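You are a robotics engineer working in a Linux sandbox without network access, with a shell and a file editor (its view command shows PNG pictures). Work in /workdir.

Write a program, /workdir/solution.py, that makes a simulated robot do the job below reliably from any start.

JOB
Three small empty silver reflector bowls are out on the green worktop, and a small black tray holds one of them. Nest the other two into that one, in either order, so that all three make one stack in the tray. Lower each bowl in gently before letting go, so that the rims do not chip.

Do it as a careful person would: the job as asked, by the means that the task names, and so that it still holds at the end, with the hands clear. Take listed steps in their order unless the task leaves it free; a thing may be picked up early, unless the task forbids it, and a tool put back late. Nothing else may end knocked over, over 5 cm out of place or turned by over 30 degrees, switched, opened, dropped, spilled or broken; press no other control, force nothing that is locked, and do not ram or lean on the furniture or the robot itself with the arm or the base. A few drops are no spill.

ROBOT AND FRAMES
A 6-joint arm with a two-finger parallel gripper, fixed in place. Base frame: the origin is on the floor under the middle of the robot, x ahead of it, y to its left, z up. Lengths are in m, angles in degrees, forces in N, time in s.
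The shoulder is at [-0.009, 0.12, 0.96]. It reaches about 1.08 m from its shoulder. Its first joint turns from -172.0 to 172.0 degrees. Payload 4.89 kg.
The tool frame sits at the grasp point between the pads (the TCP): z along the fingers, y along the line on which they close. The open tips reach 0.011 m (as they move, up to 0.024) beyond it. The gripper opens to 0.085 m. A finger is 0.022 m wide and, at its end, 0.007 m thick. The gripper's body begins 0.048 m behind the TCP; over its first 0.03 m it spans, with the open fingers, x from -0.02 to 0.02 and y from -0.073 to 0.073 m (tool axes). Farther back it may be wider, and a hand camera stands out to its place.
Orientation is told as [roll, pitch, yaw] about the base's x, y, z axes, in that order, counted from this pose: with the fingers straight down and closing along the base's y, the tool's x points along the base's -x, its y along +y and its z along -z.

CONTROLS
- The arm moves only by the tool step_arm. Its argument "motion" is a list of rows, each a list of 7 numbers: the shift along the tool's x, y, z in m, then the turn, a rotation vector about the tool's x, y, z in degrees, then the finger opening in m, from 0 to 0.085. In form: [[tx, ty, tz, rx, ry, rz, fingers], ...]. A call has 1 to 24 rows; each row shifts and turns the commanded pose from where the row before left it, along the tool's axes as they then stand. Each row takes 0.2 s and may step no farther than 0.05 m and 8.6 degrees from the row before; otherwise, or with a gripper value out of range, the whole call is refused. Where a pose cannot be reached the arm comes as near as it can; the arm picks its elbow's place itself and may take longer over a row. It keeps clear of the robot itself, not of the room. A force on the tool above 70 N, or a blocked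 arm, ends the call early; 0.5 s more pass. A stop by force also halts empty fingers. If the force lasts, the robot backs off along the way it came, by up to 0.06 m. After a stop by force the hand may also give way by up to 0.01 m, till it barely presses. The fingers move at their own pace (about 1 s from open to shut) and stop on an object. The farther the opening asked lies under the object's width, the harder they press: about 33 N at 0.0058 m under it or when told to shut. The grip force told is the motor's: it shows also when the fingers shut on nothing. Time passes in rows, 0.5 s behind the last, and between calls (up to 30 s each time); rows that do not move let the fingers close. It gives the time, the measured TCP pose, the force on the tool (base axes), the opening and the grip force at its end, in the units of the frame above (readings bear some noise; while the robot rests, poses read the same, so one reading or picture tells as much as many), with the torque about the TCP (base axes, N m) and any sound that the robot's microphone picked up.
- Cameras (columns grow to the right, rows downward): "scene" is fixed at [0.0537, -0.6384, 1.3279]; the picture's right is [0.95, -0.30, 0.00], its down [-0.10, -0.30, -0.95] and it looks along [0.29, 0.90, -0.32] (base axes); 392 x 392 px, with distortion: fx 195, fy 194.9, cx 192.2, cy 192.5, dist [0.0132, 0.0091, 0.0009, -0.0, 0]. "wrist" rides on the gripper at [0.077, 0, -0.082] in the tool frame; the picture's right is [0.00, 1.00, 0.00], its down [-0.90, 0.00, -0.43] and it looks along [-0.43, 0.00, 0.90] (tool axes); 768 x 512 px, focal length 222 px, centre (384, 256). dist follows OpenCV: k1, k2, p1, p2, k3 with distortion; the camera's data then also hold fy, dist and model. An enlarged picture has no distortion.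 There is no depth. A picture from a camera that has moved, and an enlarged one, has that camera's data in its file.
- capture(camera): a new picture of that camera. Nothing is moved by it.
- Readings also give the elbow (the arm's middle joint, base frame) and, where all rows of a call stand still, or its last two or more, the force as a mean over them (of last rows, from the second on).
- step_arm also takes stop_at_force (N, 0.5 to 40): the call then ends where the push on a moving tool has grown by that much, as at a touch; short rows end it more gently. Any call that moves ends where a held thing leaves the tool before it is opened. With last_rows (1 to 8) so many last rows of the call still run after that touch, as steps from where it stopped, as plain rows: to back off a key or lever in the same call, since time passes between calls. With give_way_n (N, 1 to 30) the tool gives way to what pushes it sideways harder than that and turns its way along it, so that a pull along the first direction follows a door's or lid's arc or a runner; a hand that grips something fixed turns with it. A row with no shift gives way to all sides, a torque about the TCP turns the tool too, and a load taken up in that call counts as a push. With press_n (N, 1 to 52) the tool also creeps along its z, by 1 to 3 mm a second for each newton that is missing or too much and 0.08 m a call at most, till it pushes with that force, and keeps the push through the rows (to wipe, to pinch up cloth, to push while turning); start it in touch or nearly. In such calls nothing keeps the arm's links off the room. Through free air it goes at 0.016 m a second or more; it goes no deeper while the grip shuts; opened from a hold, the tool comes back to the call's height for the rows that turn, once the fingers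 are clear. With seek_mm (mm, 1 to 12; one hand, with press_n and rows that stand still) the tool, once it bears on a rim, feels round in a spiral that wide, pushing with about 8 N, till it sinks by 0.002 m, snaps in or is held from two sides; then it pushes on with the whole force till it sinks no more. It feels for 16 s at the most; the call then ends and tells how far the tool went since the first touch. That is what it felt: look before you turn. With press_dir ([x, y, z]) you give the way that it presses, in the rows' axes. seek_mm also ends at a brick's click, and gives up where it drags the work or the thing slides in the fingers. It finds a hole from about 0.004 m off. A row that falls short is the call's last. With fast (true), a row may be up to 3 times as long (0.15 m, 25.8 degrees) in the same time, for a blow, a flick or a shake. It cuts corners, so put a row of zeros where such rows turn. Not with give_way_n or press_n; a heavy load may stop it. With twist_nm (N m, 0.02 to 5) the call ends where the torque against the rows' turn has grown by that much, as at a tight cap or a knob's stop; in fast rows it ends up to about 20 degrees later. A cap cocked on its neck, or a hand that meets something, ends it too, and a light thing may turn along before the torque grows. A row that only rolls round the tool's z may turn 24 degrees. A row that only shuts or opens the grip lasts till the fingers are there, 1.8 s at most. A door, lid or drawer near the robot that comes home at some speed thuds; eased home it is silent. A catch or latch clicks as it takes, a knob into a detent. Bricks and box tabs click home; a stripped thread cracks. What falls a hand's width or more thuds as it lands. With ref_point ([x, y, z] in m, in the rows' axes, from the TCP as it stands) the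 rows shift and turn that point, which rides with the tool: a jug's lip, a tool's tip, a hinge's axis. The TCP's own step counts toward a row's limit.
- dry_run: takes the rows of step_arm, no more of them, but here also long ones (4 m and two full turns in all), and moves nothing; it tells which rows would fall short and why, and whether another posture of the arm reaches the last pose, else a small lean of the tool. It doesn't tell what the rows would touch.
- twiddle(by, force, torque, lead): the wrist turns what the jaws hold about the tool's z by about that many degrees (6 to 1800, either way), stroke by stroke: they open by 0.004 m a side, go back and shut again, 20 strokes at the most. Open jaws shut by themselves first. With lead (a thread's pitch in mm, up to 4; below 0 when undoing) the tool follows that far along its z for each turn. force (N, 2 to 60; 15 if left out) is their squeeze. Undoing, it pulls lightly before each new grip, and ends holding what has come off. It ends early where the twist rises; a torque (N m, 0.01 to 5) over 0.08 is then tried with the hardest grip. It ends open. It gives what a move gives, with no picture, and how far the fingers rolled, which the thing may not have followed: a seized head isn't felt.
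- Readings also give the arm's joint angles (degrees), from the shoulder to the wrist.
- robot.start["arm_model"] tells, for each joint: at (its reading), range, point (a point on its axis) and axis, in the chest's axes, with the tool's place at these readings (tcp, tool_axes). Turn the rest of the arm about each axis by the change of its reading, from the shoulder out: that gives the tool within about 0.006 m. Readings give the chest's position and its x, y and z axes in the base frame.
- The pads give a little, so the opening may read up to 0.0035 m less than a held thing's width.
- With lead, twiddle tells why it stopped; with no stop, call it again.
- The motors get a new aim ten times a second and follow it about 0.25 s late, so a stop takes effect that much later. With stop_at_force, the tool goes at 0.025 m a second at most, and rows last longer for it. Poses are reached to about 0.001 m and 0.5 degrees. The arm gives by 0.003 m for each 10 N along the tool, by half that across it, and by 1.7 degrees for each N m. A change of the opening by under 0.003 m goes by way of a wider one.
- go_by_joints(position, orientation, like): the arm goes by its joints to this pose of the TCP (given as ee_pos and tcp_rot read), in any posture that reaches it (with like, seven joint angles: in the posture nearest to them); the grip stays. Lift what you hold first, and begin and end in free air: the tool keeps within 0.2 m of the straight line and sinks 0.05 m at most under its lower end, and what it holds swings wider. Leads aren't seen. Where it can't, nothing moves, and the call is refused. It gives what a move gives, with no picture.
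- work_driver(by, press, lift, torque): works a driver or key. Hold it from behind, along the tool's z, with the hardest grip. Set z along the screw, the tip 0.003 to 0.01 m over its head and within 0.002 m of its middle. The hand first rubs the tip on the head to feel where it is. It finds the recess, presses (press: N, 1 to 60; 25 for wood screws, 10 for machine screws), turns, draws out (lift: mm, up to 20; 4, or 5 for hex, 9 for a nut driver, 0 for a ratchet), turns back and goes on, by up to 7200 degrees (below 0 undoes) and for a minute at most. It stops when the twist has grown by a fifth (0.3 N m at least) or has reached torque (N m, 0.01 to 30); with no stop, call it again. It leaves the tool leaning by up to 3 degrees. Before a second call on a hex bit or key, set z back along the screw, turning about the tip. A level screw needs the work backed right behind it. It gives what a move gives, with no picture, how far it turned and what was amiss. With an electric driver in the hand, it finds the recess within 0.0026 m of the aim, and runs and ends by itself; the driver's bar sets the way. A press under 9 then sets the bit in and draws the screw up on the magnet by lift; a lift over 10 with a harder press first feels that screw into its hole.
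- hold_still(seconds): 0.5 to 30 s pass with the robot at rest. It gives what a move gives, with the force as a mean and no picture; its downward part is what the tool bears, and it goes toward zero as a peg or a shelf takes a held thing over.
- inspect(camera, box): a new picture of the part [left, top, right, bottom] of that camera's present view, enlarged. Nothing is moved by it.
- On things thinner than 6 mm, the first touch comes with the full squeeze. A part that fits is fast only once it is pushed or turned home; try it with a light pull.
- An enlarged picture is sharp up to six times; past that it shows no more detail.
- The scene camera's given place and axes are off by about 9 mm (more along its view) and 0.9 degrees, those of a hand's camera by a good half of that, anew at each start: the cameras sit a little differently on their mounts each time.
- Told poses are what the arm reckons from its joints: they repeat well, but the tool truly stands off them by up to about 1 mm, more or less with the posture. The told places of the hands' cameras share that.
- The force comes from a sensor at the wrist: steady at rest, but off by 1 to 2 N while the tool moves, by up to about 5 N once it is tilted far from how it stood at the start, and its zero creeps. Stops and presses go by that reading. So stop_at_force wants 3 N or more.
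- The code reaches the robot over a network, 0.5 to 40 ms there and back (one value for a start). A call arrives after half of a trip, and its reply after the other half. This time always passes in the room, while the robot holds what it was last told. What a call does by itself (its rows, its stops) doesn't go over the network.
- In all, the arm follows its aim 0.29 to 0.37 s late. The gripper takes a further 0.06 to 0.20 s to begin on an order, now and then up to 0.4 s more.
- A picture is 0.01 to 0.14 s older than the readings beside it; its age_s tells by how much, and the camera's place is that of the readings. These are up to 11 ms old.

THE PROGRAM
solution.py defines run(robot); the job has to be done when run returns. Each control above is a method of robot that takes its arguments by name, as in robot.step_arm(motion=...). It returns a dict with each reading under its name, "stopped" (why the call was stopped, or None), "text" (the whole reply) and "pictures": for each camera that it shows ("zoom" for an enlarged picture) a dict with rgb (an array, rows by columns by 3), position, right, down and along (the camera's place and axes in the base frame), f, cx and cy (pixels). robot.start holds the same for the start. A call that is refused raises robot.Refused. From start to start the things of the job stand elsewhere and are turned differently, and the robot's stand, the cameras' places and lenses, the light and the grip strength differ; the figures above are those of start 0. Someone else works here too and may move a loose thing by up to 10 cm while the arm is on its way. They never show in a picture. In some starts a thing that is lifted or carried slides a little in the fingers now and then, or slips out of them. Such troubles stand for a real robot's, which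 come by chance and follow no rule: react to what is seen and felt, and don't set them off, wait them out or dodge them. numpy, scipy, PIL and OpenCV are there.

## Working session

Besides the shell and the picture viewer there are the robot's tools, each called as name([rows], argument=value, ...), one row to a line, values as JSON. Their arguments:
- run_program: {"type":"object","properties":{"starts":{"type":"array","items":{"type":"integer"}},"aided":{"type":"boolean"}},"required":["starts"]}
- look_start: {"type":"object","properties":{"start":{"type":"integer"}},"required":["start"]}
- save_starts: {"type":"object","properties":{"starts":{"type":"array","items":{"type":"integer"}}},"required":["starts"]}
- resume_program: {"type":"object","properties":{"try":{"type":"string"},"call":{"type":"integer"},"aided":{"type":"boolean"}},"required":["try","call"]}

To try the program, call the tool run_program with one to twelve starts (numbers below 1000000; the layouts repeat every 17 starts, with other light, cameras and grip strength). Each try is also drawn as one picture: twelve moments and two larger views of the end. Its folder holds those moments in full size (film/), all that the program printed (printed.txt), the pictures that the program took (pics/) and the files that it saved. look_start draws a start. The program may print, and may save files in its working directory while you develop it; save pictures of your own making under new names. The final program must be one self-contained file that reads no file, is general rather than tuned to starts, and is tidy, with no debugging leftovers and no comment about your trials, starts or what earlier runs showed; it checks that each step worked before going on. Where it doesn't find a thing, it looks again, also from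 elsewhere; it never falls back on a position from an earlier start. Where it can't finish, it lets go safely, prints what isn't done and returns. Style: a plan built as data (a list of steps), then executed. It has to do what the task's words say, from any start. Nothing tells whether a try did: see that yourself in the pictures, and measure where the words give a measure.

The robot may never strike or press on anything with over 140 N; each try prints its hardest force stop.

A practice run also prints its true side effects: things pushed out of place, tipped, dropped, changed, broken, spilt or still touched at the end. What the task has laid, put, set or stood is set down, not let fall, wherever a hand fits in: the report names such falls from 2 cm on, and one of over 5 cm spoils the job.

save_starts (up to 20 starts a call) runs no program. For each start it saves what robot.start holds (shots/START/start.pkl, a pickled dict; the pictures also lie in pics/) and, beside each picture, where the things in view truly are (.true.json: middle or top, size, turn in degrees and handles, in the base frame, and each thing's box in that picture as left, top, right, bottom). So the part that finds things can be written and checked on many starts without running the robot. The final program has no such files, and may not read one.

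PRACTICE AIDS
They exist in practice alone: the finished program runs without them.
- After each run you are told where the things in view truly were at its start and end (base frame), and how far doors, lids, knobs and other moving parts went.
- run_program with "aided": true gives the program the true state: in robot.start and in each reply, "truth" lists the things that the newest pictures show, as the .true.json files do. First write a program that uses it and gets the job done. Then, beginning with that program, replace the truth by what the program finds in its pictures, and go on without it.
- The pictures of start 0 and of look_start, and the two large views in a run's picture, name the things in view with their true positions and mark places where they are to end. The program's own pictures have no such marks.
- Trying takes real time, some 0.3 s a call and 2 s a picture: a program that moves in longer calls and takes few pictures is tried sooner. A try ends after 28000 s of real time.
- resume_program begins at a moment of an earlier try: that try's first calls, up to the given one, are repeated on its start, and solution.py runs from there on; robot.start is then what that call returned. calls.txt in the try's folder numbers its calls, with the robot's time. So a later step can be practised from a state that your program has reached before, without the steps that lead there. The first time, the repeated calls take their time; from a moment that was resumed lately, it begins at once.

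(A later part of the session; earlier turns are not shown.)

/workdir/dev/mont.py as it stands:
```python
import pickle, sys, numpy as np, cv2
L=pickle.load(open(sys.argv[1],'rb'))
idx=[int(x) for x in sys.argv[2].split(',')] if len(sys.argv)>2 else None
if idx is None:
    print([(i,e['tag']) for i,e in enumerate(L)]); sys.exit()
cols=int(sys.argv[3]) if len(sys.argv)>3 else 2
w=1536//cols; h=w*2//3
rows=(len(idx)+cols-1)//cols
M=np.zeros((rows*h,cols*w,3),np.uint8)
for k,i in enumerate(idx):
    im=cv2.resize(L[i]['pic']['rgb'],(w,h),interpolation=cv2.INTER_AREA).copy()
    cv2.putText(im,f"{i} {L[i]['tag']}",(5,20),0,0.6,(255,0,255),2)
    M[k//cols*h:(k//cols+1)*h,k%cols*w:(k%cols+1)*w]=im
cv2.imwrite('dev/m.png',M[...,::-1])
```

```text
truly, parts that move: yellow-ringed torch plug slider slides from 0 (shut) to 16 (open) mm: 0 at the start, 0 to 0 on the way, 0 at the end; yellow-ringed torch switch slides from 0 (shut) to 5 (open) mm: -0 at the start, -0 to -0 on the way, -0 at the end; torch plug slider slides from 0 (shut) to 16 (open) mm: 0 at the start, 0 to 0 on the way, 0 at the end; green-ringed torch plug slider slides from 0 (shut) to 16 (open) mm: 0 at the start, 0 to 0 on the way, 0 at the end
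3, 0.2, 30.0], 0), ([-0.3, -0.6, 44.0], 0), ([0.692, 0.648, 0.773], 0)]
  t=31.7 [0.6504, 0.5798, 0.8147] err [-0.6 -0.2  4.6] [ 0.1 -0.   0.1] F [0.3, 0.0, 0.4] gap 0.0428 20.7 stopped in row 18: the force on the tool changed by as much as was asked; the commanded pose now lies on the row's line, as far along as the tool got {}
TRUTH seat [([0.2, 0.4, 30.7], 0), ([0.2, 0.4, 37.7], 0), ([0.692, 0.648, 0.773], 0)]
  t=32.8 [0.6504, 0.5798, 0.8147] err [0. 0. 0.] [0. 0. 0.] F [0.0, 0.0, -0.2] gap 0.056 0.1 None {}
  t=34.0 [0.6509, 0.58, 0.8646] err [ 0.5  0.2 -0.1] [-0.1  0.1 -0.4] F [-0.1, 0.4, -0.4] gap 0.056 0.1 None {}
TRUTH after [([0.65, 0.58, 0.784], 0), ([0.65, 0.58, 0.777], 0), ([0.692, 0.648, 0.773], 0)]
LEAN 0
  t=35.3 [0.6923, 0.6481, 0.8527] err [ 0.3  0.1 -0.3] [-0.4  0.2 -0.2] F [-0.1, 0.0, 0.3] gap 0.062 0.0 None {}
TRUTH hover [([0.65, 0.58, 0.784], 0), ([0.65, 0.58, 0.777], 0), ([0.692, 0.648, 0.773], 0)]
  t=36.6 [0.6921, 0.6478, 0.8032] err [ 0.1 -0.2  0.1] [-0.4  0.2 -0.2] F [0.2, -0.3, 0.1] gap 0.062 0.1 None {}
TRUTH pre [([0.65, 0.58, 0.784], 0), ([0.65, 0.58, 0.777], 0), ([-0.3, 0.3, 30.2], 0)]
  t=38.8 [0.6921, 0.6477, 0.8031] err [ 0.1 -0.3 -0. ] [ 0.1 -0.1 -0.2] F [0.1, 0.4, 0.4] gap 0.0456 36.8 None {}
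  t=40.2 [0.6924, 0.6479, 0.8476] err [ 0.4 -0.1 -0.5] [-0.3  0.1 -0.2] F [0.2, 0.1, -0.4] gap 0.0456 36.3 None {}
TRUTH lift [([0.65, 0.58, 0.784], 0), ([0.65, 0.58, 0.777], 0), ([0.1, 0.4, 29.6], 0)]
  t=41.7 [0.6507, 0.58, 0.8479] err [-0.3 -0.   0.1] [0.1 0.1 0.1] F [0.2, 0.3, -0.3] gap 0.0456 36.4 None {}
TRUTH over [([0.65, 0.58, 0.784], 0), ([0.65, 0.58, 0.777], 0), ([-0.9, 0.4, 29.9], 0)]
  t=43.6 [0.6514, 0.5803, 0.8282] err [0.4 0.3 0.4] [0.  0.1 0.1] F [-0.3, -0.2, 0.2] gap 0.0456 36.7 None {}
TRUTH low [([1.1, 0.7, 44.2], 0), ([0.65, 0.58, 0.777], 0), ([-0.3, 0.7, 30.2], 0)]
  t=47.8 [0.6511, 0.5801, 0.8217] err [0.1 0.1 4.9] [0.  0.1 0.1] F [-0.5, 0.2, 0.8] gap 0.0456 36.4 stopped in row 18: the force on the tool changed by as much as was asked; the commanded pose now lies on the row's line, as far along as the tool got {}
TRUTH seat [([-0.6, 0.6, 37.7], 0), ([-0.6, 0.6, 44.7], 0), ([-0.6, 0.7, 30.7], 0)]
  t=49.5 [0.6511, 0.5801, 0.8217] err [0. 0. 0.] [ 0.  -0.  -0.5] F [-0.6, -0.1, 0.2] gap 0.0564 0.0 None {}
  t=50.7 [0.6511, 0.5801, 0.8721] err [0.  0.  0.4] [ 0.1  0.1 -0.4] F [-0.1, 0.0, -0.3] gap 0.0564 0.0 None {}
TRUTH after [([0.651, 0.581, 0.784], 0), ([0.651, 0.581, 0.777], 0), ([0.651, 0.581, 0.792], 0)]

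start 9: the program ran to its end; ended at 53 s after 53 calls; force stops 0; side effects: none; picture: runs/005_start9/film.png
truly, at the start (base frame, m): reflector middle [0.532, 0.807, 0.773], turned -119.0 degrees; reflector middle [0.651, 0.651, 0.777], turned -45.0 degrees; reflector middle [0.727, 0.492, 0.773], turned -14.0 degrees
truly, at the end (base frame, m): reflector middle [0.651, 0.651, 0.783], turned -134.0 degrees; reflector middle [0.651, 0.651, 0.777], turned -44.0 degrees; reflector middle [0.651, 0.651, 0.791], turned -17.0 degrees; bit box middle [0.651, 0.651, 0.771], turned -45.0 degrees; green-ringed torch middle [0.813, 0.792, 0.783], turned -47.0 degrees; unscrewed torch middle [0.735, 0.863, 0.783], turned -44.0 degrees; yellow-ringed torch middle [0.873, 0.732, 0.783], turned 138.0 degrees; unscrewed torch middle [0.675, 0.923, 0.783], turned -49.0 degrees; lens ring middle [0.872, 0.847, 0.791], turned -47.0 degrees; lens ring middle [0.927, 0.792, 0.791], turned 138.0 degrees; unscrewed torch middle [0.615, 0.983, 0.783], turned -41.0 degrees; wiping cloth middle [0.97, 0.596, 0.761], its own corners [[0.874, 0.593, 0.761], [0.969, 0.51, 0.763], [1.059, 0.596, 0.764], [0.966, 0.68, 0.762]], 100% lying open; lens ring middle [0.781, 1.036, 0.767], turned -45.0 degrees
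truly, parts that move: yellow-ringed torch plug slider slides from 0 (shut) to 16 (open) mm: 0 at the start, 0 to 0 on the way, 0 at the end; yellow-ringed torch switch slides from 0 (shut) to 5 (open) mm: -0 at the start, -0 to -0 on the way, -0 at the end; torch plug slider slides from 0 (shut) to 16 (open) mm: 0 at the start, 0 to 0 on the way, 0 at the end; green-ringed torch plug slider slides from 0 (shut) to 16 (open) mm: 0 at the start, 0 to 0 on the way, 0 at the end
 0.9, 30.3], 0), ([4.4, 0.9, 44.1], 0), ([0.727, 0.492, 0.773], 0)]
  t=32.2 [0.6502, 0.6493, 0.814] err [0.8 0.1 4. ] [-0.2 -0.2 -0.1] F [-0.1, 0.2, 0.9] gap 0.0462 27.7 stopped in row 19: the force on the tool changed by as much as was asked; the commanded pose now lies on the row's line, as far along as the tool got {}
TRUTH seat [([3.3, 0.0, 30.8], 0), ([4.1, 0.1, 36.8], 0), ([0.727, 0.492, 0.773], 0)]
  t=33.9 [0.6502, 0.6493, 0.814] err [0. 0. 0.] [0. 0. 0.] F [0.0, 0.3, 0.4] gap 0.0562 0.1 None {}
  t=35.1 [0.6499, 0.6486, 0.8638] err [-0.3 -0.7 -0.2] [ 0.1  0.2 -0.1] F [-0.4, 0.3, 0.3] gap 0.0562 0.1 None {}
TRUTH after [([0.651, 0.65, 0.784], 0), ([0.651, 0.65, 0.777], 0), ([0.727, 0.492, 0.773], 0)]
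LEAN 0
  t=36.7 [0.7268, 0.4915, 0.8515] err [-0.2 -0.5 -1.5] [0.2 0.1 0.1] F [0.0, 0.5, 0.3] gap 0.0625 0.0 None {}
TRUTH hover [([0.651, 0.65, 0.784], 0), ([0.651, 0.65, 0.777], 0), ([0.727, 0.492, 0.773], 0)]
  t=38.0 [0.7269, 0.492, 0.8021] err [-0.1  0.  -1. ] [0.1 0.1 0.2] F [0.0, 0.5, 0.4] gap 0.0625 0.0 None {}
TRUTH pre [([0.651, 0.65, 0.784], 0), ([0.651, 0.65, 0.777], 0), ([-0.1, -0.1, 29.1], 0)]
  t=40.0 [0.7268, 0.492, 0.8022] err [-0.2  0.  -0.9] [0.1 0.1 0.2] F [-0.1, 0.8, 0.3] gap 0.0459 27.5 None {}
  t=41.5 [0.7262, 0.4919, 0.8475] err [-0.8 -0.1 -0.6] [0.1 0.1 0.2] F [-0.2, 0.5, 0.3] gap 0.0459 28.1 None {}
TRUTH lift [([0.651, 0.65, 0.784], 0), ([0.651, 0.65, 0.777], 0), ([0.1, 0.1, 29.5], 0)]
  t=43.9 [0.6511, 0.6502, 0.848] err [ 0.1 -0.8  0.2] [ 0.4 -0.2 -0.3] F [-0.5, 0.3, -0.1] gap 0.0459 28.3 None {}
TRUTH over [([0.651, 0.65, 0.784], 0), ([0.651, 0.65, 0.777], 0), ([-0.3, 0.6, 29.0], 0)]
  t=45.6 [0.6512, 0.6505, 0.8281] err [ 0.2 -0.5  0.3] [ 0.4 -0.2 -0.3] F [-0.4, 0.5, 0.8] gap 0.0459 27.9 None {}
TRUTH low [([0.8, -0.3, 44.1], 0), ([0.651, 0.65, 0.777], 0), ([-0.0, 0.4, 29.1], 0)]
  t=50.6 [0.6511, 0.6503, 0.8196] err [ 0.1 -0.7  2.8] [-0.1  0.1 -0.3] F [-0.1, 0.2, 0.9] gap 0.0437 17.2 stopped in row 22: the force on the tool changed by as much as was asked; the commanded pose now lies on the row's line, as far along as the tool got {}
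TRUTH seat [([-0.5, 0.5, 36.6], 0), ([-0.5, 0.5, 42.6], 0), ([-0.5, 0.5, 29.6], 0)]
  t=51.8 [0.6511, 0.6503, 0.8196] err [0. 0. 0.] [0. 0. 0.] F [-0.6, 0.1, 0.1] gap 0.057 0.1 None {}
  t=53.1 [0.6506, 0.65, 0.8699] err [-0.5 -0.3  0.3] [ 0.4 -0.1  0.2] F [0.2, 1.1, 0.5] gap 0.057 0.1 None {}
TRUTH after [([0.651, 0.651, 0.783], 0), ([0.651, 0.651, 0.777], 0), ([0.651, 0.651, 0.791], 0)]

start 10: the program ran to its end; ended at 56 s after 53 calls; force stops 0; side effects: none; picture: runs/005_start10/film.png
truly, at the start (base frame, m): reflector middle [0.379, 0.899, 0.773], turned 50.0 degrees; reflector middle [0.58, 0.58, 0.777], turned -45.0 degrees; reflector middle [0.481, 0.505, 0.773], turned -175.0 degrees; bit box middle [0.58, 0.58, 0.771], turned -45.0 degrees
truly, at the end (base frame, m): reflector middle [0.582, 0.58, 0.791], turned 27.0 degrees; reflector middle [0.582, 0.58, 0.777], turned -44.0 degrees; reflector middle [0.582, 0.58, 0.783], turned -179.0 degrees; bit box middle [0.58, 0.58, 0.771], turned -45.0 degrees; green-ringed torch middle [0.742, 0.721, 0.783], turned -47.0 degrees; unscrewed torch middle [0.665, 0.792, 0.783], turned -44.0 degrees; yellow-ringed torch middle [0.803, 0.661, 0.783], turned 138.0 degrees; unscrewed torch middle [0.605, 0.852, 0.783], turned -49.0 degrees; lens ring middle [0.801, 0.776, 0.791], turned -47.0 degrees; lens ring middle [0.856, 0.721, 0.791], turned 138.0 degrees; unscrewed torch middle [0.544, 0.912, 0.783], turned -41.0 degrees; wiping cloth middle [0.9, 0.525, 0.761], its own corners [[0.803, 0.522, 0.761], [0.899, 0.439, 0.763], [0.989, 0.525, 0.764], [0.895, 0.609, 0.762]], 100% lying open; lens ring middle [0.711, 0.965, 0.767], turned -45.0 degrees
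truly, parts that move: yellow-ringed torch plug slider slides from 0 (shut) to 16 (open) mm: 0 at the start, 0 to 0 on the way, 0 at the end; yellow-ringed torch switch slides from 0 (shut) to 5 (open) mm: -0 at the start, -0 to -0 on the way, -0 at the end; torch plug slider slides from 0 (shut) to 16 (open) mm: 0 at the start, 0 to 0 on the way, 0 at the end; green-ringed torch plug slider slides from 0 (shut) to 16 (open) mm: 0 at the start, 0 to 0 on the way, 0 at the end
3], 0), ([0.7, -0.6, 44.6], 0), ([0.6, -0.6, 30.6], 1)]
  t=32.7 [0.5801, 0.5804, 0.8132] err [0.1 0.4 3.1] [ 0.2 -0.3 -0.1] F [-0.4, 0.3, 0.8] gap 0.0464 27.3 stopped in row 20: the force on the tool changed by as much as was asked; the commanded pose now lies on the row's line, as far along as the tool got {}
TRUTH seat [([0.379, 0.899, 0.773], 0), ([0.6, -0.1, 36.2], 0), ([-0.1, -0.9, 30.2], 1)]
  t=33.9 [0.5801, 0.5804, 0.8132] err [0. 0. 0.] [0. 0. 0.] F [-0.5, 0.2, 0.3] gap 0.0559 0.0 None {}
  t=35.2 [0.58, 0.5803, 0.8633] err [-0.1 -0.1  0.1] [-0.3 -0.  -0.1] F [-0.2, 0.2, 0.3] gap 0.0559 0.0 None {}
TRUTH after [([0.379, 0.899, 0.773], 0), ([0.58, 0.58, 0.777], 0), ([0.58, 0.58, 0.784], 1)]
LEAN 15
  t=37.9 [0.3763, 0.8954, 0.852] err [-1.2  0.5 -0.4] [-0.4  0.3 -0. ] F [0.8, -0.1, 0.6] gap 0.0621 0.0 None {}
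TRUTH hover [([0.379, 0.899, 0.773], 0), ([0.58, 0.58, 0.777], 0), ([0.58, 0.58, 0.784], 1)]
  t=39.2 [0.377, 0.8944, 0.8017] err [-0.5 -0.4 -0.8] [-0.3  0.4  0. ] F [0.8, -0.1, 0.5] gap 0.0621 0.0 None {}
TRUTH pre [([2.4, -0.5, 29.0], 0), ([0.58, 0.58, 0.777], 0), ([0.58, 0.58, 0.784], 1)]
  t=41.1 [0.377, 0.8945, 0.803] err [-0.5 -0.3  0.5] [-0.3  0.4  0. ] F [0.5, -0.6, 1.0] gap 0.0432 15.0 None {}
  t=42.6 [0.3766, 0.8945, 0.8479] err [-0.9 -0.3  0.4] [-0.3  0.4  0. ] F [0.6, 0.1, 0.1] gap 0.0432 15.4 None {}
TRUTH lift [([2.7, -0.9, 30.2], 0), ([0.58, 0.58, 0.777], 0), ([0.58, 0.58, 0.784], 1)]
  t=47.1 [0.577, 0.5765, 0.8475] err [-0.  -0.2  0.3] [-0.2  0.3  0. ] F [-0.2, -0.1, -0.1] gap 0.0432 15.8 None {}
TRUTH over [([2.4, -0.7, 29.9], 0), ([0.58, 0.58, 0.777], 0), ([0.58, 0.58, 0.784], 1)]
  t=49.0 [0.5771, 0.5763, 0.8275] err [ 0.1 -0.4  0.3] [-0.1  0.1  0.1] F [0.5, -0.6, 1.0] gap 0.0432 14.6 None {}
TRUTH low [([2.4, -0.4, 29.9], 0), ([0.58, 0.58, 0.777], 0), ([6.6, 0.3, 43.3], 1)]
  t=53.4 [0.5773, 0.5767, 0.8203] err [ 0.3 -0.   4.1] [-0.2  0.2  0.1] F [0.1, -0.6, 0.7] gap 0.0432 15.1 stopped in row 19: the force on the tool changed by as much as was asked; the commanded pose now lies on the row's line, as far along as the tool got {}
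TRUTH seat [([2.0, -1.3, 29.8], 0), ([5.6, -1.3, 43.3], 0), ([4.1, -1.3, 37.5], 0)]
  t=54.7 [0.5765, 0.5773, 0.8204] err [-0.8  0.6  0.1] [0. 0. 0.] F [0.2, -0.3, 0.4] gap 0.0564 0.0 None {}
  t=55.9 [0.5771, 0.5769, 0.87] err [-0.2  0.2 -0.3] [-0.2  0.2  0.1] F [0.3, -0.7, -0.4] gap 0.0564 0.1 None {}
TRUTH after [([0.582, 0.58, 0.791], 0), ([0.582, 0.58, 0.777], 0), ([0.582, 0.58, 0.783], 0)]

start 11: the program ran to its end; ended at 56 s after 53 calls; force stops 0; side effects: none; picture: runs/005_start11/film.png
truly, at the start (base frame, m): reflector middle [0.564, 0.614, 0.773], turned -119.0 degrees; reflector middle [0.651, 0.58, 0.777], turned -45.0 degrees; reflector middle [0.788, 0.339, 0.773], turned -167.0 degrees
truly, at the end (base frame, m): reflector middle [0.651, 0.581, 0.784], turned -128.0 degrees; reflector middle [0.651, 0.581, 0.777], turned -45.0 degrees; reflector middle [0.651, 0.581, 0.791], turned -148.0 degrees; bit box middle [0.651, 0.58, 0.771], turned -45.0 degrees; green-ringed torch middle [0.813, 0.721, 0.783], turned -47.0 degrees; unscrewed torch middle [0.735, 0.792, 0.783], turned -44.0 degrees; yellow-ringed torch middle [0.873, 0.661, 0.783], turned 138.0 degrees; yellow-ringed torch switch middle [0.888, 0.677, 0.804], slid to -0.0 (shut 0.0, open 0.005); unscrewed torch middle [0.675, 0.852, 0.783], turned -49.0 degrees; lens ring middle [0.872, 0.776, 0.791], turned -47.0 degrees; lens ring middle [0.927, 0.721, 0.791], turned 138.0 degrees; unscrewed torch middle [0.615, 0.912, 0.783], turned -41.0 degrees; wiping cloth middle [0.97, 0.525, 0.761], its own corners [[0.874, 0.522, 0.761], [0.969, 0.439, 0.763], [1.059, 0.525, 0.764], [0.966, 0.609, 0.762]], 100% lying open
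truly, parts that move: yellow-ringed torch switch slides from 0 (shut) to 5 (open) mm: -0 at the start, -0 to -0 on the way, -0 at the end; yellow-ringed torch plug slider slides from 0 (shut) to 16 (open) mm: 0 at the start, 0 to 0 on the way, 0 at the end; torch plug slider slides from 0 (shut) to 16 (open) mm: 0 at the start, 0 to 0 on the way, 0 at the end; green-ringed torch plug slider slides from 0 (shut) to 16 (open) mm: 0 at the start, 0 to 0 on the way, 0 at the end
 0.4, 44.8], 0), ([0.788, 0.339, 0.773], 0)]
  t=35.3 [0.6515, 0.5797, 0.8155] err [ 0.5 -0.3  5.4] [-0.1  0.1  0. ] F [0.5, 0.7, 0.8] gap 0.0456 33.4 stopped in row 18: the force on the tool changed by as much as was asked; the commanded pose now lies on the row's line, as far along as the tool got {}
TRUTH seat [([0.1, 0.6, 31.5], 1), ([0.1, 0.6, 38.5], 0), ([0.788, 0.339, 0.773], 0)]
  t=36.5 [0.6515, 0.5796, 0.8154] err [ 0.  -0.1 -0.1] [0. 0. 0.] F [0.4, 0.3, 0.2] gap 0.0564 0.0 None {}
  t=37.7 [0.6513, 0.5797, 0.8651] err [-0.2  0.  -0.4] [-0.1  0.1  0. ] F [0.4, 0.8, -0.3] gap 0.0564 0.0 None {}
TRUTH after [([0.651, 0.58, 0.784], 0), ([0.651, 0.58, 0.777], 0), ([0.788, 0.339, 0.773], 0)]
LEAN 0
  t=39.8 [0.7872, 0.3387, 0.8528] err [-0.8 -0.3 -0.2] [ 0.1  0.2 -0.1] F [-0.2, -0.2, 0.5] gap 0.0624 0.1 None {}
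TRUTH hover [([0.651, 0.58, 0.784], 0), ([0.651, 0.58, 0.777], 0), ([0.788, 0.339, 0.773], 0)]
  t=41.0 [0.7874, 0.3389, 0.8034] err [-0.6 -0.1  0.3] [-0.   0.1  0. ] F [0.0, -0.1, 0.4] gap 0.0624 0.0 None {}
TRUTH pre [([0.651, 0.58, 0.784], 0), ([0.651, 0.58, 0.777], 0), ([-0.6, -0.2, 30.4], 0)]
  t=43.1 [0.7874, 0.3388, 0.8035] err [-0.6 -0.2  0.4] [-0.   0.1  0. ] F [0.0, 0.0, 0.6] gap 0.0452 30.3 None {}
  t=44.5 [0.7867, 0.3386, 0.8482] err [-1.3 -0.4  0.1] [-0.   0.1  0. ] F [-0.5, 0.3, -0.3] gap 0.0452 30.1 None {}
TRUTH lift [([0.651, 0.58, 0.784], 0), ([0.651, 0.58, 0.777], 0), ([-1.4, -0.2, 30.2], 0)]
  t=48.0 [0.6503, 0.5809, 0.8486] err [-0.7  0.9  0.8] [-0.1 -0.1 -0.3] F [-0.1, 0.2, 0.0] gap 0.0452 30.2 None {}
TRUTH over [([0.651, 0.58, 0.784], 0), ([0.651, 0.58, 0.777], 0), ([-1.3, 0.4, 30.6], 0)]
  t=49.8 [0.6506, 0.5807, 0.8286] err [-0.4  0.7  0.8] [-0.1 -0.1 -0.3] F [0.0, 0.2, -0.1] gap 0.0452 30.2 None {}
TRUTH low [([0.2, -0.6, 44.6], 0), ([0.651, 0.58, 0.777], 0), ([-1.2, 0.8, 30.6], 0)]
  t=54.2 [0.6505, 0.5805, 0.8213] err [-0.5  0.5  4.5] [-0.1 -0.1 -0.3] F [0.1, 0.2, 0.9] gap 0.0452 29.9 stopped in row 19: the force on the tool changed by as much as was asked; the commanded pose now lies on the row's line, as far along as the tool got {}
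TRUTH seat [([-0.7, 0.1, 37.3], 0), ([-0.7, 0.2, 44.3], 0), ([-0.7, 0.1, 30.3], 0)]
  t=55.2 [0.6505, 0.5805, 0.8213] err [0. 0. 0.] [0. 0. 0.] F [-0.3, 0.0, 0.3] gap 0.056 0.0 None {}
  t=56.4 [0.6506, 0.5807, 0.872] err [0.1 0.2 0.7] [0.  0.1 0.2] F [0.5, 0.2, 0.3] gap 0.056 0.0 None {}
TRUTH after [([0.651, 0.581, 0.784], 0), ([0.651, 0.581, 0.777], 0), ([0.651, 0.581, 0.791], 0)]
```

```bash
cd /workdir
grep -c . runs/005_start*/printed.txt | tr '\n' ' '; grep -E "MOVED|LOST|TIPPED|unreach" runs/005_start*/printed.txt | cut -c1-150
for s in 0 1 2 3 4 5 6 7 8 9 10 11; do echo "== $s: " $(grep -oE "gap 0.04[0-9]* [0-9.]+" runs/005_start$s/printed.txt | cut -c5- | tr '\n' '|'); done; grep -E "TRUTH (pre|lift|over|low|seat)" runs/005_start2/printed.txt | head -5;  grep -E "TRUTH (pre|lift|over|low|seat)" runs/005_start0/printed.txt | head -5
```

```text
runs/005_start0/printed.txt:47 runs/005_start1/printed.txt:47 runs/005_start10/printed.txt:47 runs/005_start11/printed.txt:47 runs/005_start2/printed.txt:47 runs/005_start3/printed.txt:47 runs/005_start4/printed.txt:47 runs/005_start5/printed.txt:47 runs/005_start6/printed.txt:47 runs/005_start7/printed.txt:47 runs/005_start8/printed.txt:47 runs/005_start9/printed.txt:47 == 0:  0.0431 17.7|0.0431 18.0|0.0431 17.8|0.0431 17.7|0.0431 18.1|0.046 31.8|0.0435 18.1|0.0435 18.1|0.0435 18.1|0.0435 18.2|
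== 1:  0.0459 22.8|0.0459 22.3|0.0459 22.4|0.0459 22.1|0.0459 23.1|0.0435 13.3|0.0435 14.2|0.0435 13.6|0.0435 13.4|0.0435 13.9|
== 2:  0.0458 19.0|0.0458 19.5|0.0451 17.7|0.0451 17.7|0.0451 17.9|0.0458 19.3|0.0458 19.6|0.0458 19.5|0.0458 19.4|0.0458 18.9|
== 3:  0.0461 19.5|0.0461 20.0|0.0461 20.1|0.0461 19.7|0.0461 19.8|0.0463 22.6|0.0463 22.8|0.0463 22.2|0.0463 22.3|0.0463 22.6|
== 4:  0.0448 26.3|0.0448 26.5|0.0448 26.9|0.0448 26.6|0.0448 26.3|0.0445 25.7|0.0445 25.6|0.0445 26.0|0.0445 25.7|0.0445 25.7|
== 5:  0.0456 18.3|0.0456 18.7|0.0456 18.4|0.0456 18.1|0.0456 18.9|0.0429 11.3|0.0429 11.6|0.0429 11.6|0.0429 11.9|0.0429 12.0|
== 6:  0.0451 22.5|0.0451 22.6|0.0451 22.6|0.0451 22.4|0.0451 22.2|0.0455 22.4|0.0455 22.5|0.0455 22.3|0.0455 22.3|0.0455 22.3|
== 7:  0.0465 25.0|0.0465 25.2|0.0451 22.9|0.0451 24.0|0.0451 23.6|0.0451 24.6|0.0451 23.9|0.0451 24.8|0.0451 24.5|0.0451 24.1|
== 8:  0.0432 19.6|0.0428 19.6|0.0428 20.1|0.0428 20.1|0.0428 20.7|0.0456 36.8|0.0456 36.3|0.0456 36.4|0.0456 36.7|0.0456 36.4|
== 9:  0.0462 27.7|0.0462 27.8|0.0462 27.8|0.0462 27.7|0.0462 27.7|0.0459 27.5|0.0459 28.1|0.0459 28.3|0.0459 27.9|0.0437 17.2|
== 10:  0.0464 27.7|0.0464 27.8|0.0464 27.4|0.0464 27.9|0.0464 27.3|0.0432 15.0|0.0432 15.4|0.0432 15.8|0.0432 14.6|0.0432 15.1|
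== 11:  0.0456 34.3|0.0456 33.4|0.0456 34.3|0.0456 34.0|0.0456 33.4|0.0452 30.3|0.0452 30.1|0.0452 30.2|0.0452 30.2|0.0452 29.9|
TRUTH pre [([2.4, 0.7, 31.0], 0), ([0.722, 0.361, 0.773], 0)]
TRUTH lift [([2.1, -0.2, 31.0], 0), ([0.722, 0.361, 0.773], 0)]
TRUTH over [([3.0, -0.1, 30.8], 3), ([0.686, 0.544, 0.777], 0), ([0.722, 0.361, 0.773], 0)]
TRUTH low [([3.6, -0.1, 30.3], 3), ([4.2, -0.1, 44.4], 0), ([0.722, 0.361, 0.773], 0)]
TRUTH seat [([3.7, 0.1, 31.0], 3), ([4.0, 0.9, 38.0], 2), ([0.722, 0.361, 0.773], 0)]
TRUTH pre [([-0.0, 0.1, 29.6], 0), ([0.748, 0.356, 0.773], 0)]
TRUTH lift [([0.2, 0.0, 29.8], 0), ([0.748, 0.356, 0.773], 0)]
TRUTH over [([1.0, -0.0, 29.7], 0), ([0.686, 0.544, 0.777], 0), ([0.748, 0.356, 0.773], 0)]
TRUTH low [([1.1, 0.2, 29.9], 0), ([-0.3, 0.3, 44.9], 0), ([0.748, 0.356, 0.773], 0)]
TRUTH seat [([1.3, 0.3, 29.9], 0), ([1.3, 0.3, 36.9], 0), ([0.748, 0.356, 0.773], 0)]
```

```bash
cd /workdir; stat -c '%y %n' dev/lib1.py runs/005_start*/log.pkl | sort | cut -c12-19,36-; python3 dev/mont.py runs/005_start2/log.pkl; cat > dev/mont2.py <<'EOF'
import pickle, sys, glob, numpy as np, cv2
pat, tag, nth, cols = sys.argv[1], sys.argv[2], int(sys.argv[3]), int(sys.argv[4])
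ims=[]
for f in sorted(glob.glob(pat)):
    L=[e for e in pickle.load(open(f+'/log.pkl','rb')) if e['tag']==tag]
    if len(L)>nth: ims.append((f.split('/')[-1],L[nth]['pic']['rgb']))
w=1536//cols; h=w*2//3
rows=(len(ims)+cols-1)//cols
M=np.zeros((rows*h,cols*w,3),np.uint8)
for k,(n,im) in enumerate(ims):
    im=cv2.resize(im,(w,h),interpolation=cv2.INTER_AREA).copy()
    cv2.putText(im,n,(5,20),0,0.6,(255,0,255),2)
    M[k//cols*h:(k//cols+1)*h,k%cols*w:(k%cols+1)*w]=im
cv2.imwrite(sys.argv[5] if len(sys.argv)>5 else 'dev/m.png',M[...,::-1])
EOF
python3 dev/mont2.py 'runs/005_*' lift 1 4; python3 dev/mont2.py 'runs/005_*' survey 0 3 dev/m2.png
```

```text
10:49:17 dev/lib1.py
10:51:42 runs/005_start10/log.pkl
10:51:44 runs/005_start1/log.pkl
10:51:44 runs/005_start4/log.pkl
10:51:48 runs/005_start6/log.pkl
10:52:08 runs/005_start5/log.pkl
10:52:09 runs/005_start7/log.pkl
10:52:12 runs/005_start11/log.pkl
10:52:15 runs/005_start0/log.pkl
10:52:38 runs/005_start3/log.pkl
10:52:41 runs/005_start8/log.pkl
10:52:42 runs/005_start9/log.pkl
10:52:45 runs/005_start2/log.pkl
[(0, 'survey'), (1, 'survey'), (2, 'calw'), (3, 'cal'), (4, 'calw'), (5, 'cal'), (6, 'calw'), (7, 'cal'), (8, 'calw'), (9, 'cal'), (10, 'calw'), (11, 'cal'), (12, 'hoverw'), (13, 'hover'), (14, 'pre'), (15, 'lift'), (16, 'over'), (17, 'low'), (18, 'seat'), (19, 'after'), (20, 'hoverw'), (21, 'hover'), (22, 'pre'), (23, 'lift'), (24, 'over'), (25, 'low'), (26, 'seat'), (27, 'after')]
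```

View /workdir/dev/m.png

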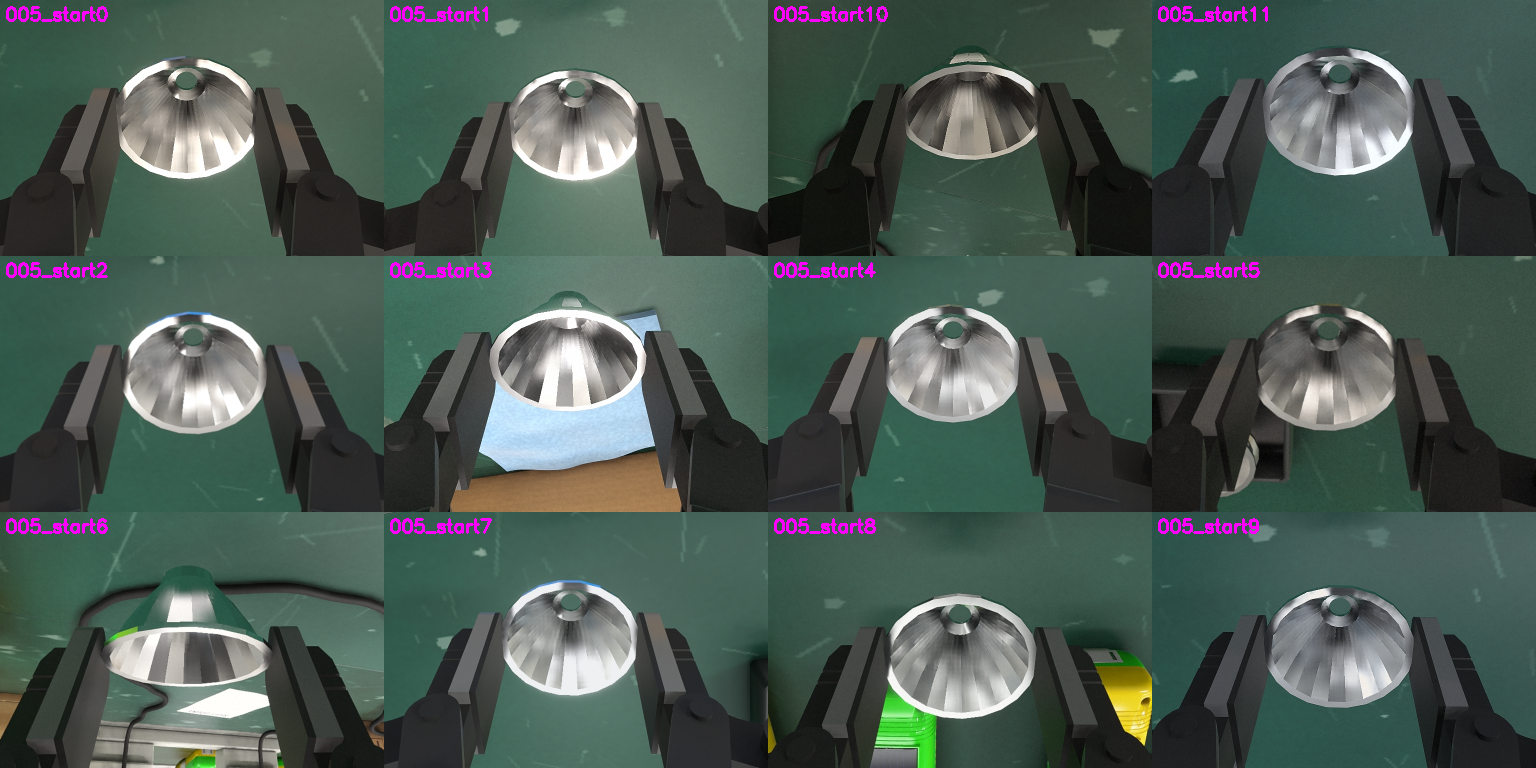

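View /workdir/dev/m2.png

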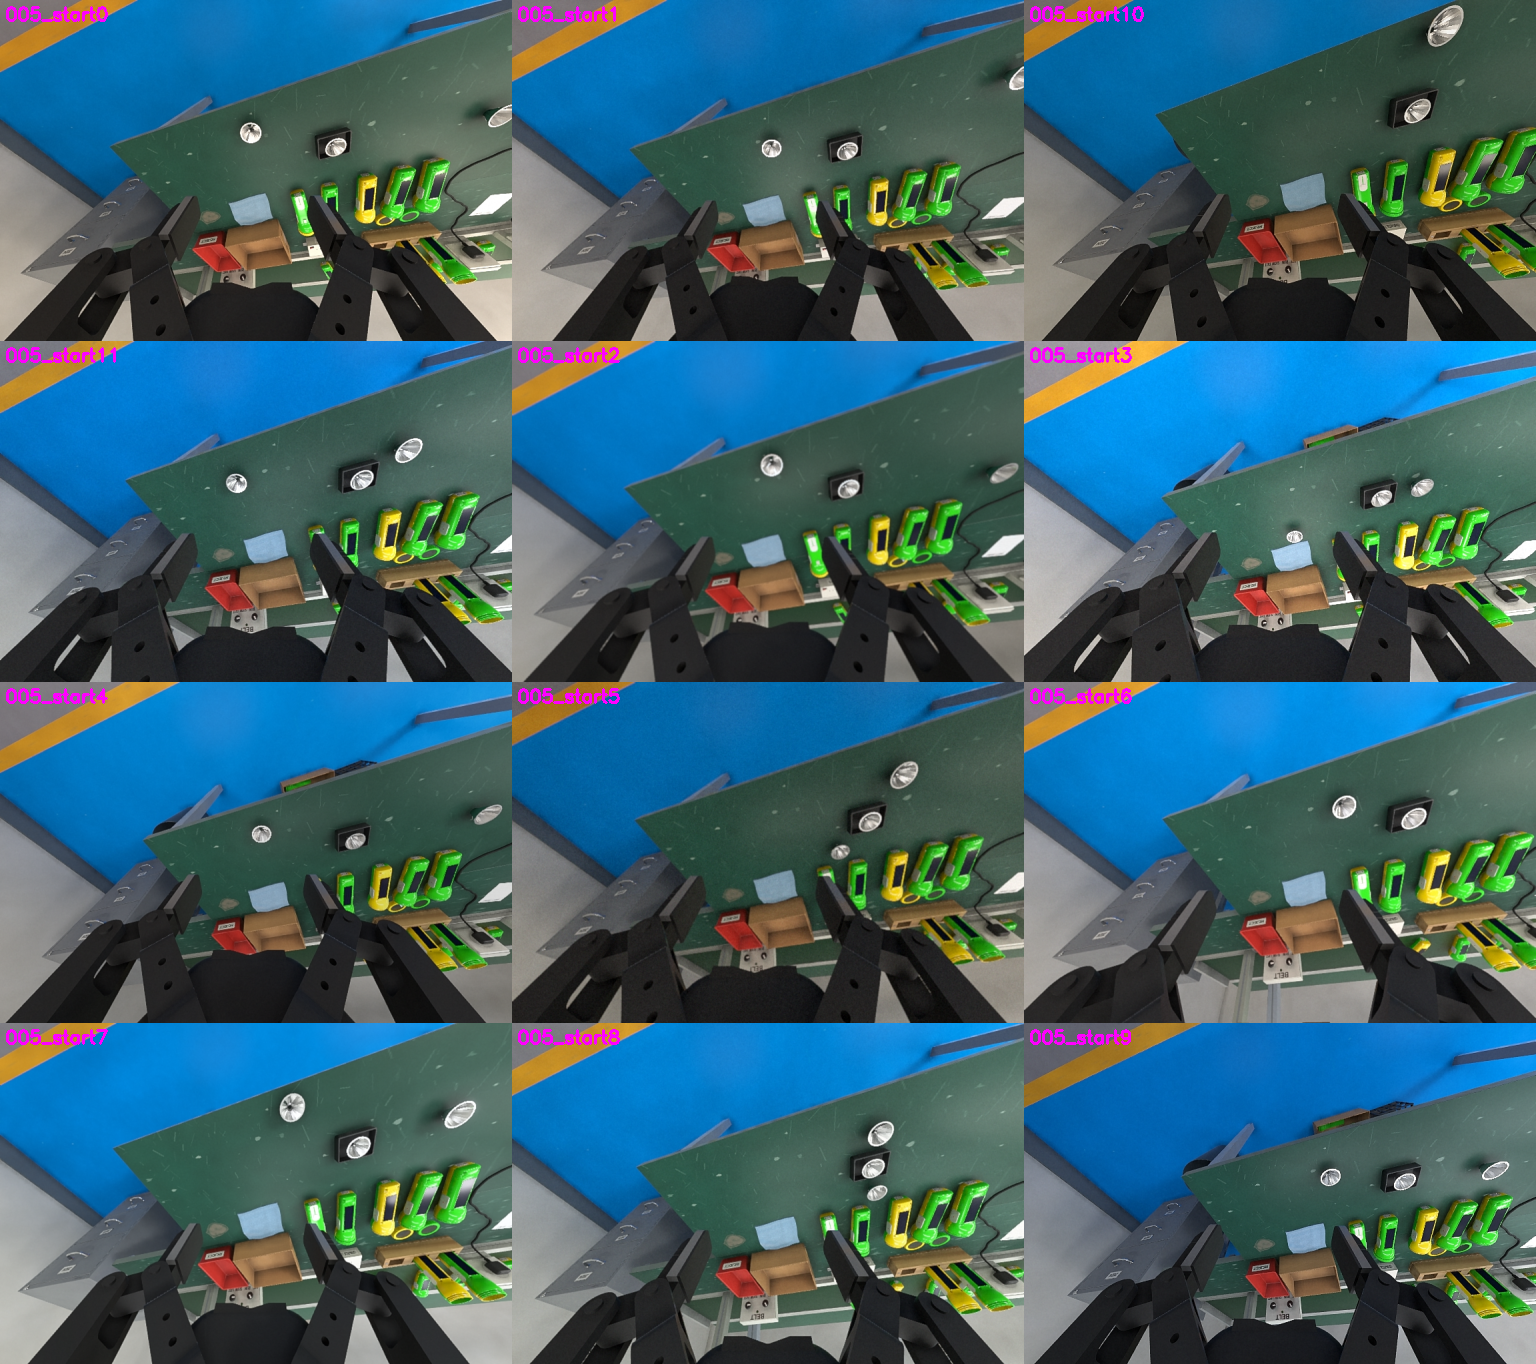

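```bash
cd /workdir; cat > dev/vis.py <<'EOF'
import cv2
import numpy as np
from scipy.optimize import least_squares
from scipy.spatial.transform import Rotation

UP = np.array([0.0, 0.0, 1.0])
RIM_OUTER = 0.02281
RIM_INNER = 0.02033
RIM_THICK = 0.0015


def unit(v):
    return v / np.linalg.norm(v, axis=-1, keepdims=True)


def turn(rotvec):
    return cv2.Rodrigues(np.asarray(rotvec, float))[0]


def frame_of(axis):
    """The shortest turn that takes the vertical to this axis."""
    side = np.cross(UP, axis)
    size = np.linalg.norm(side)
    return turn(side / size * np.arctan2(size, axis[2]) if size > 1e-9 else [np.pi * (axis[2] < 0), 0, 0])


class View:
    def __init__(self, picture, mount):
        self.picture = picture
        self.rgb = picture["rgb"]
        self.f = picture["f"]
        self.middle = np.array([picture["cx"], picture["cy"]]) - 0.5
        told = np.array([picture["right"], picture["down"], picture["along"]]).T
        self.pos = picture["position"] + told @ mount[:3]
        self.axes = told @ turn(mount[3:6])

    def project(self, points):
        local = (points - self.pos) @ self.axes
        return self.middle + self.f * local[..., :2] / np.maximum(local[..., 2:], 1e-3)

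    def ray(self, pixels):
        flat = (np.asarray(pixels, float) - self.middle) / self.f
        return np.concatenate([flat, np.ones_like(flat[..., :1])], -1) @ self.axes.T

    def depth(self, point):
        return (point - self.pos) @ self.axes[:, 2]

    def sample(self, image, pixels):
        pixels = pixels.astype(np.float32)
        return cv2.remap(image, pixels[..., 0], pixels[..., 1], cv2.INTER_LINEAR, borderMode=cv2.BORDER_REPLICATE)


def tones(view, centre, cell):
    """The picture with evened-out contrast, smoothed for sampling at this spacing."""
    image = np.sqrt(view.rgb.astype(np.float32) / 255 + 0.02)
    return cv2.GaussianBlur(image, (0, 0), max(0.6, 0.5 * cell * view.f / view.depth(centre)))


def ring_kernel(scale, cell):
    half = int(RIM_OUTER * scale / cell) + 3
    y, x = np.mgrid[-half:half + 1, -half:half + 1] * cell
    radius, angle = np.hypot(x, y), np.arctan2(y, x)
    weight = sum(share * np.exp(-0.5 * ((radius - r * scale) / (0.6 * cell)) ** 2)
                 for r, share in ((RIM_OUTER, 1.0), (RIM_INNER, 0.6)))
    weight /= weight.sum()
    return np.float32(weight * np.cos(2 * angle)), np.float32(weight * np.sin(2 * angle))


def search_rim(view, centre, axes, slack, scales):
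    cell = 0.0006
    image = tones(view, centre, cell)
    half = int((RIM_OUTER * max(scales) + slack) / cell) + 4
    y, x = np.mgrid[-half:half + 1, -half:half + 1] * cell
    kernels = [ring_kernel(s, cell) for s in scales]
    found = []
    for axis in axes:
        frame = frame_of(axis)
        grid = centre + x[..., None] * frame[:, 0] + y[..., None] * frame[:, 1]
        flat = view.sample(image, view.project(grid))
        gx, gy = (cv2.Sobel(flat, cv2.CV_32F, *order) / 8 for order in ((1, 0), (0, 1)))
        power = (gx * gx + gy * gy).sum(2) + 0.02 ** 2
        field = (gx * gx - gy * gy).sum(2) / power, 2 * (gx * gy).sum(2) / power
        best = None
        for scale, kernel in zip(scales, kernels):
            score = sum(cv2.filter2D(f, -1, k, borderType=cv2.BORDER_CONSTANT) for f, k in zip(field, kernel))
            score[np.hypot(x, y) > slack] = -1
            at = np.unravel_index(score.argmax(), score.shape)
            if best is None or score[at] > best[0]:
                best = (float(score[at]), view.pos + (grid[at] - view.pos) / scale, axis)
        found.append(best)
    return sorted(found, key=lambda f: -f[0])
EOF
cat > dev/t1.py <<'EOF'
import pickle, glob, sys
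exec(open('dev/vis.py').read())
np.set_printoptions(precision=4, suppress=True, linewidth=200)
rows=[];prof=[]
for s in range(12):
    L=pickle.load(open(f'runs/005_start{s}/log.pkl','rb'))
    R0=np.diag([-1,1,-1.])
    offs=np.array([(Rotation.from_euler('xyz',e['tcp_rot'],degrees=True).as_matrix()@R0).T@(e['pic']['position']-e['ee_pos']) for e in L])
    e=[e for e in L if e['tag']=='cal'][0]
    c=[np.array(t['centre']) for t in e['truth'] if t['name']=='reflector' and t['centre'][2]>0.775][0]+0.013*UP
    v=View(e['pic'],np.zeros(6))
    sc,cc,ax=search_rim(v,c,[UP],0.015,np.arange(0.88,1.13,0.01))[0]
    print(s,round(sc,2),(cc-c)*1000,offs.mean(0),offs.std(0))
    ang=np.linspace(0,2*np.pi,360)[None,:]+np.pi/4; r=np.arange(0.016,0.028,0.0001)[:,None]
    P=cc+np.stack([r*np.cos(ang),r*np.sin(ang),0*r*ang],-1)
    rows.append(cv2.resize(v.sample(v.rgb,v.project(P)),None,fx=2,fy=1))
M=np.vstack([np.hstack(rows[i:i+2]) for i in range(0,12,2)])
cv2.imwrite('dev/m.png',M[...,::-1])
EOF
python3 dev/t1.py
```

```text
0 0.89 [-1.2 -3.   0. ] [ 0.0769  0.0004 -0.0818] [0.0003 0.0002 0.0002]
1 0.89 [ 5.225   4.25   -6.3167] [ 0.0771  0.0004 -0.0818] [0.0002 0.0002 0.0001]
2 0.92 [-1.8 -1.2  0. ] [ 0.0767 -0.0004 -0.0818] [0.0001 0.0002 0.0002]
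3 0.87 [ -6.5549 -11.2275   2.9255] [ 0.0792  0.0002 -0.0808] [0.0002 0.0002 0.0002]
4 0.87 [ 1.3125 -3.7208 -6.3458] [ 0.0767  0.0004 -0.0818] [0.0002 0.0002 0.0002]
5 0.91 [-1.2235 -8.8373  2.9902] [ 0.0771  0.0002 -0.0819] [0.0002 0.0002 0.0002]
6 0.88 [-2.475  -3.15   16.2857] [ 0.0764  0.0002 -0.0817] [0.0002 0.0003 0.0002]
7 0.87 [ 4.3347  1.2388 -3.0959] [ 0.0771  0.0002 -0.0818] [0.0002 0.0002 0.0002]
8 0.89 [ 1.6302 -0.0736  8.5981] [ 0.0766 -0.0002 -0.0818] [0.0001 0.0002 0.0002]
9 0.9 [ 1.8117 -1.8845  4.4243] [ 0.0768 -0.0003 -0.0818] [0.0002 0.0002 0.0002]
10 0.91 [-6.6 -0.6  0. ] [ 0.0766  0.0004 -0.0818] [0.0002 0.0002 0.0001]
11 0.88 [-5.3272 -7.5728  4.4447] [ 0.0767 -0.0003 -0.0818] [0.0002 0.0002 0.0002]
```

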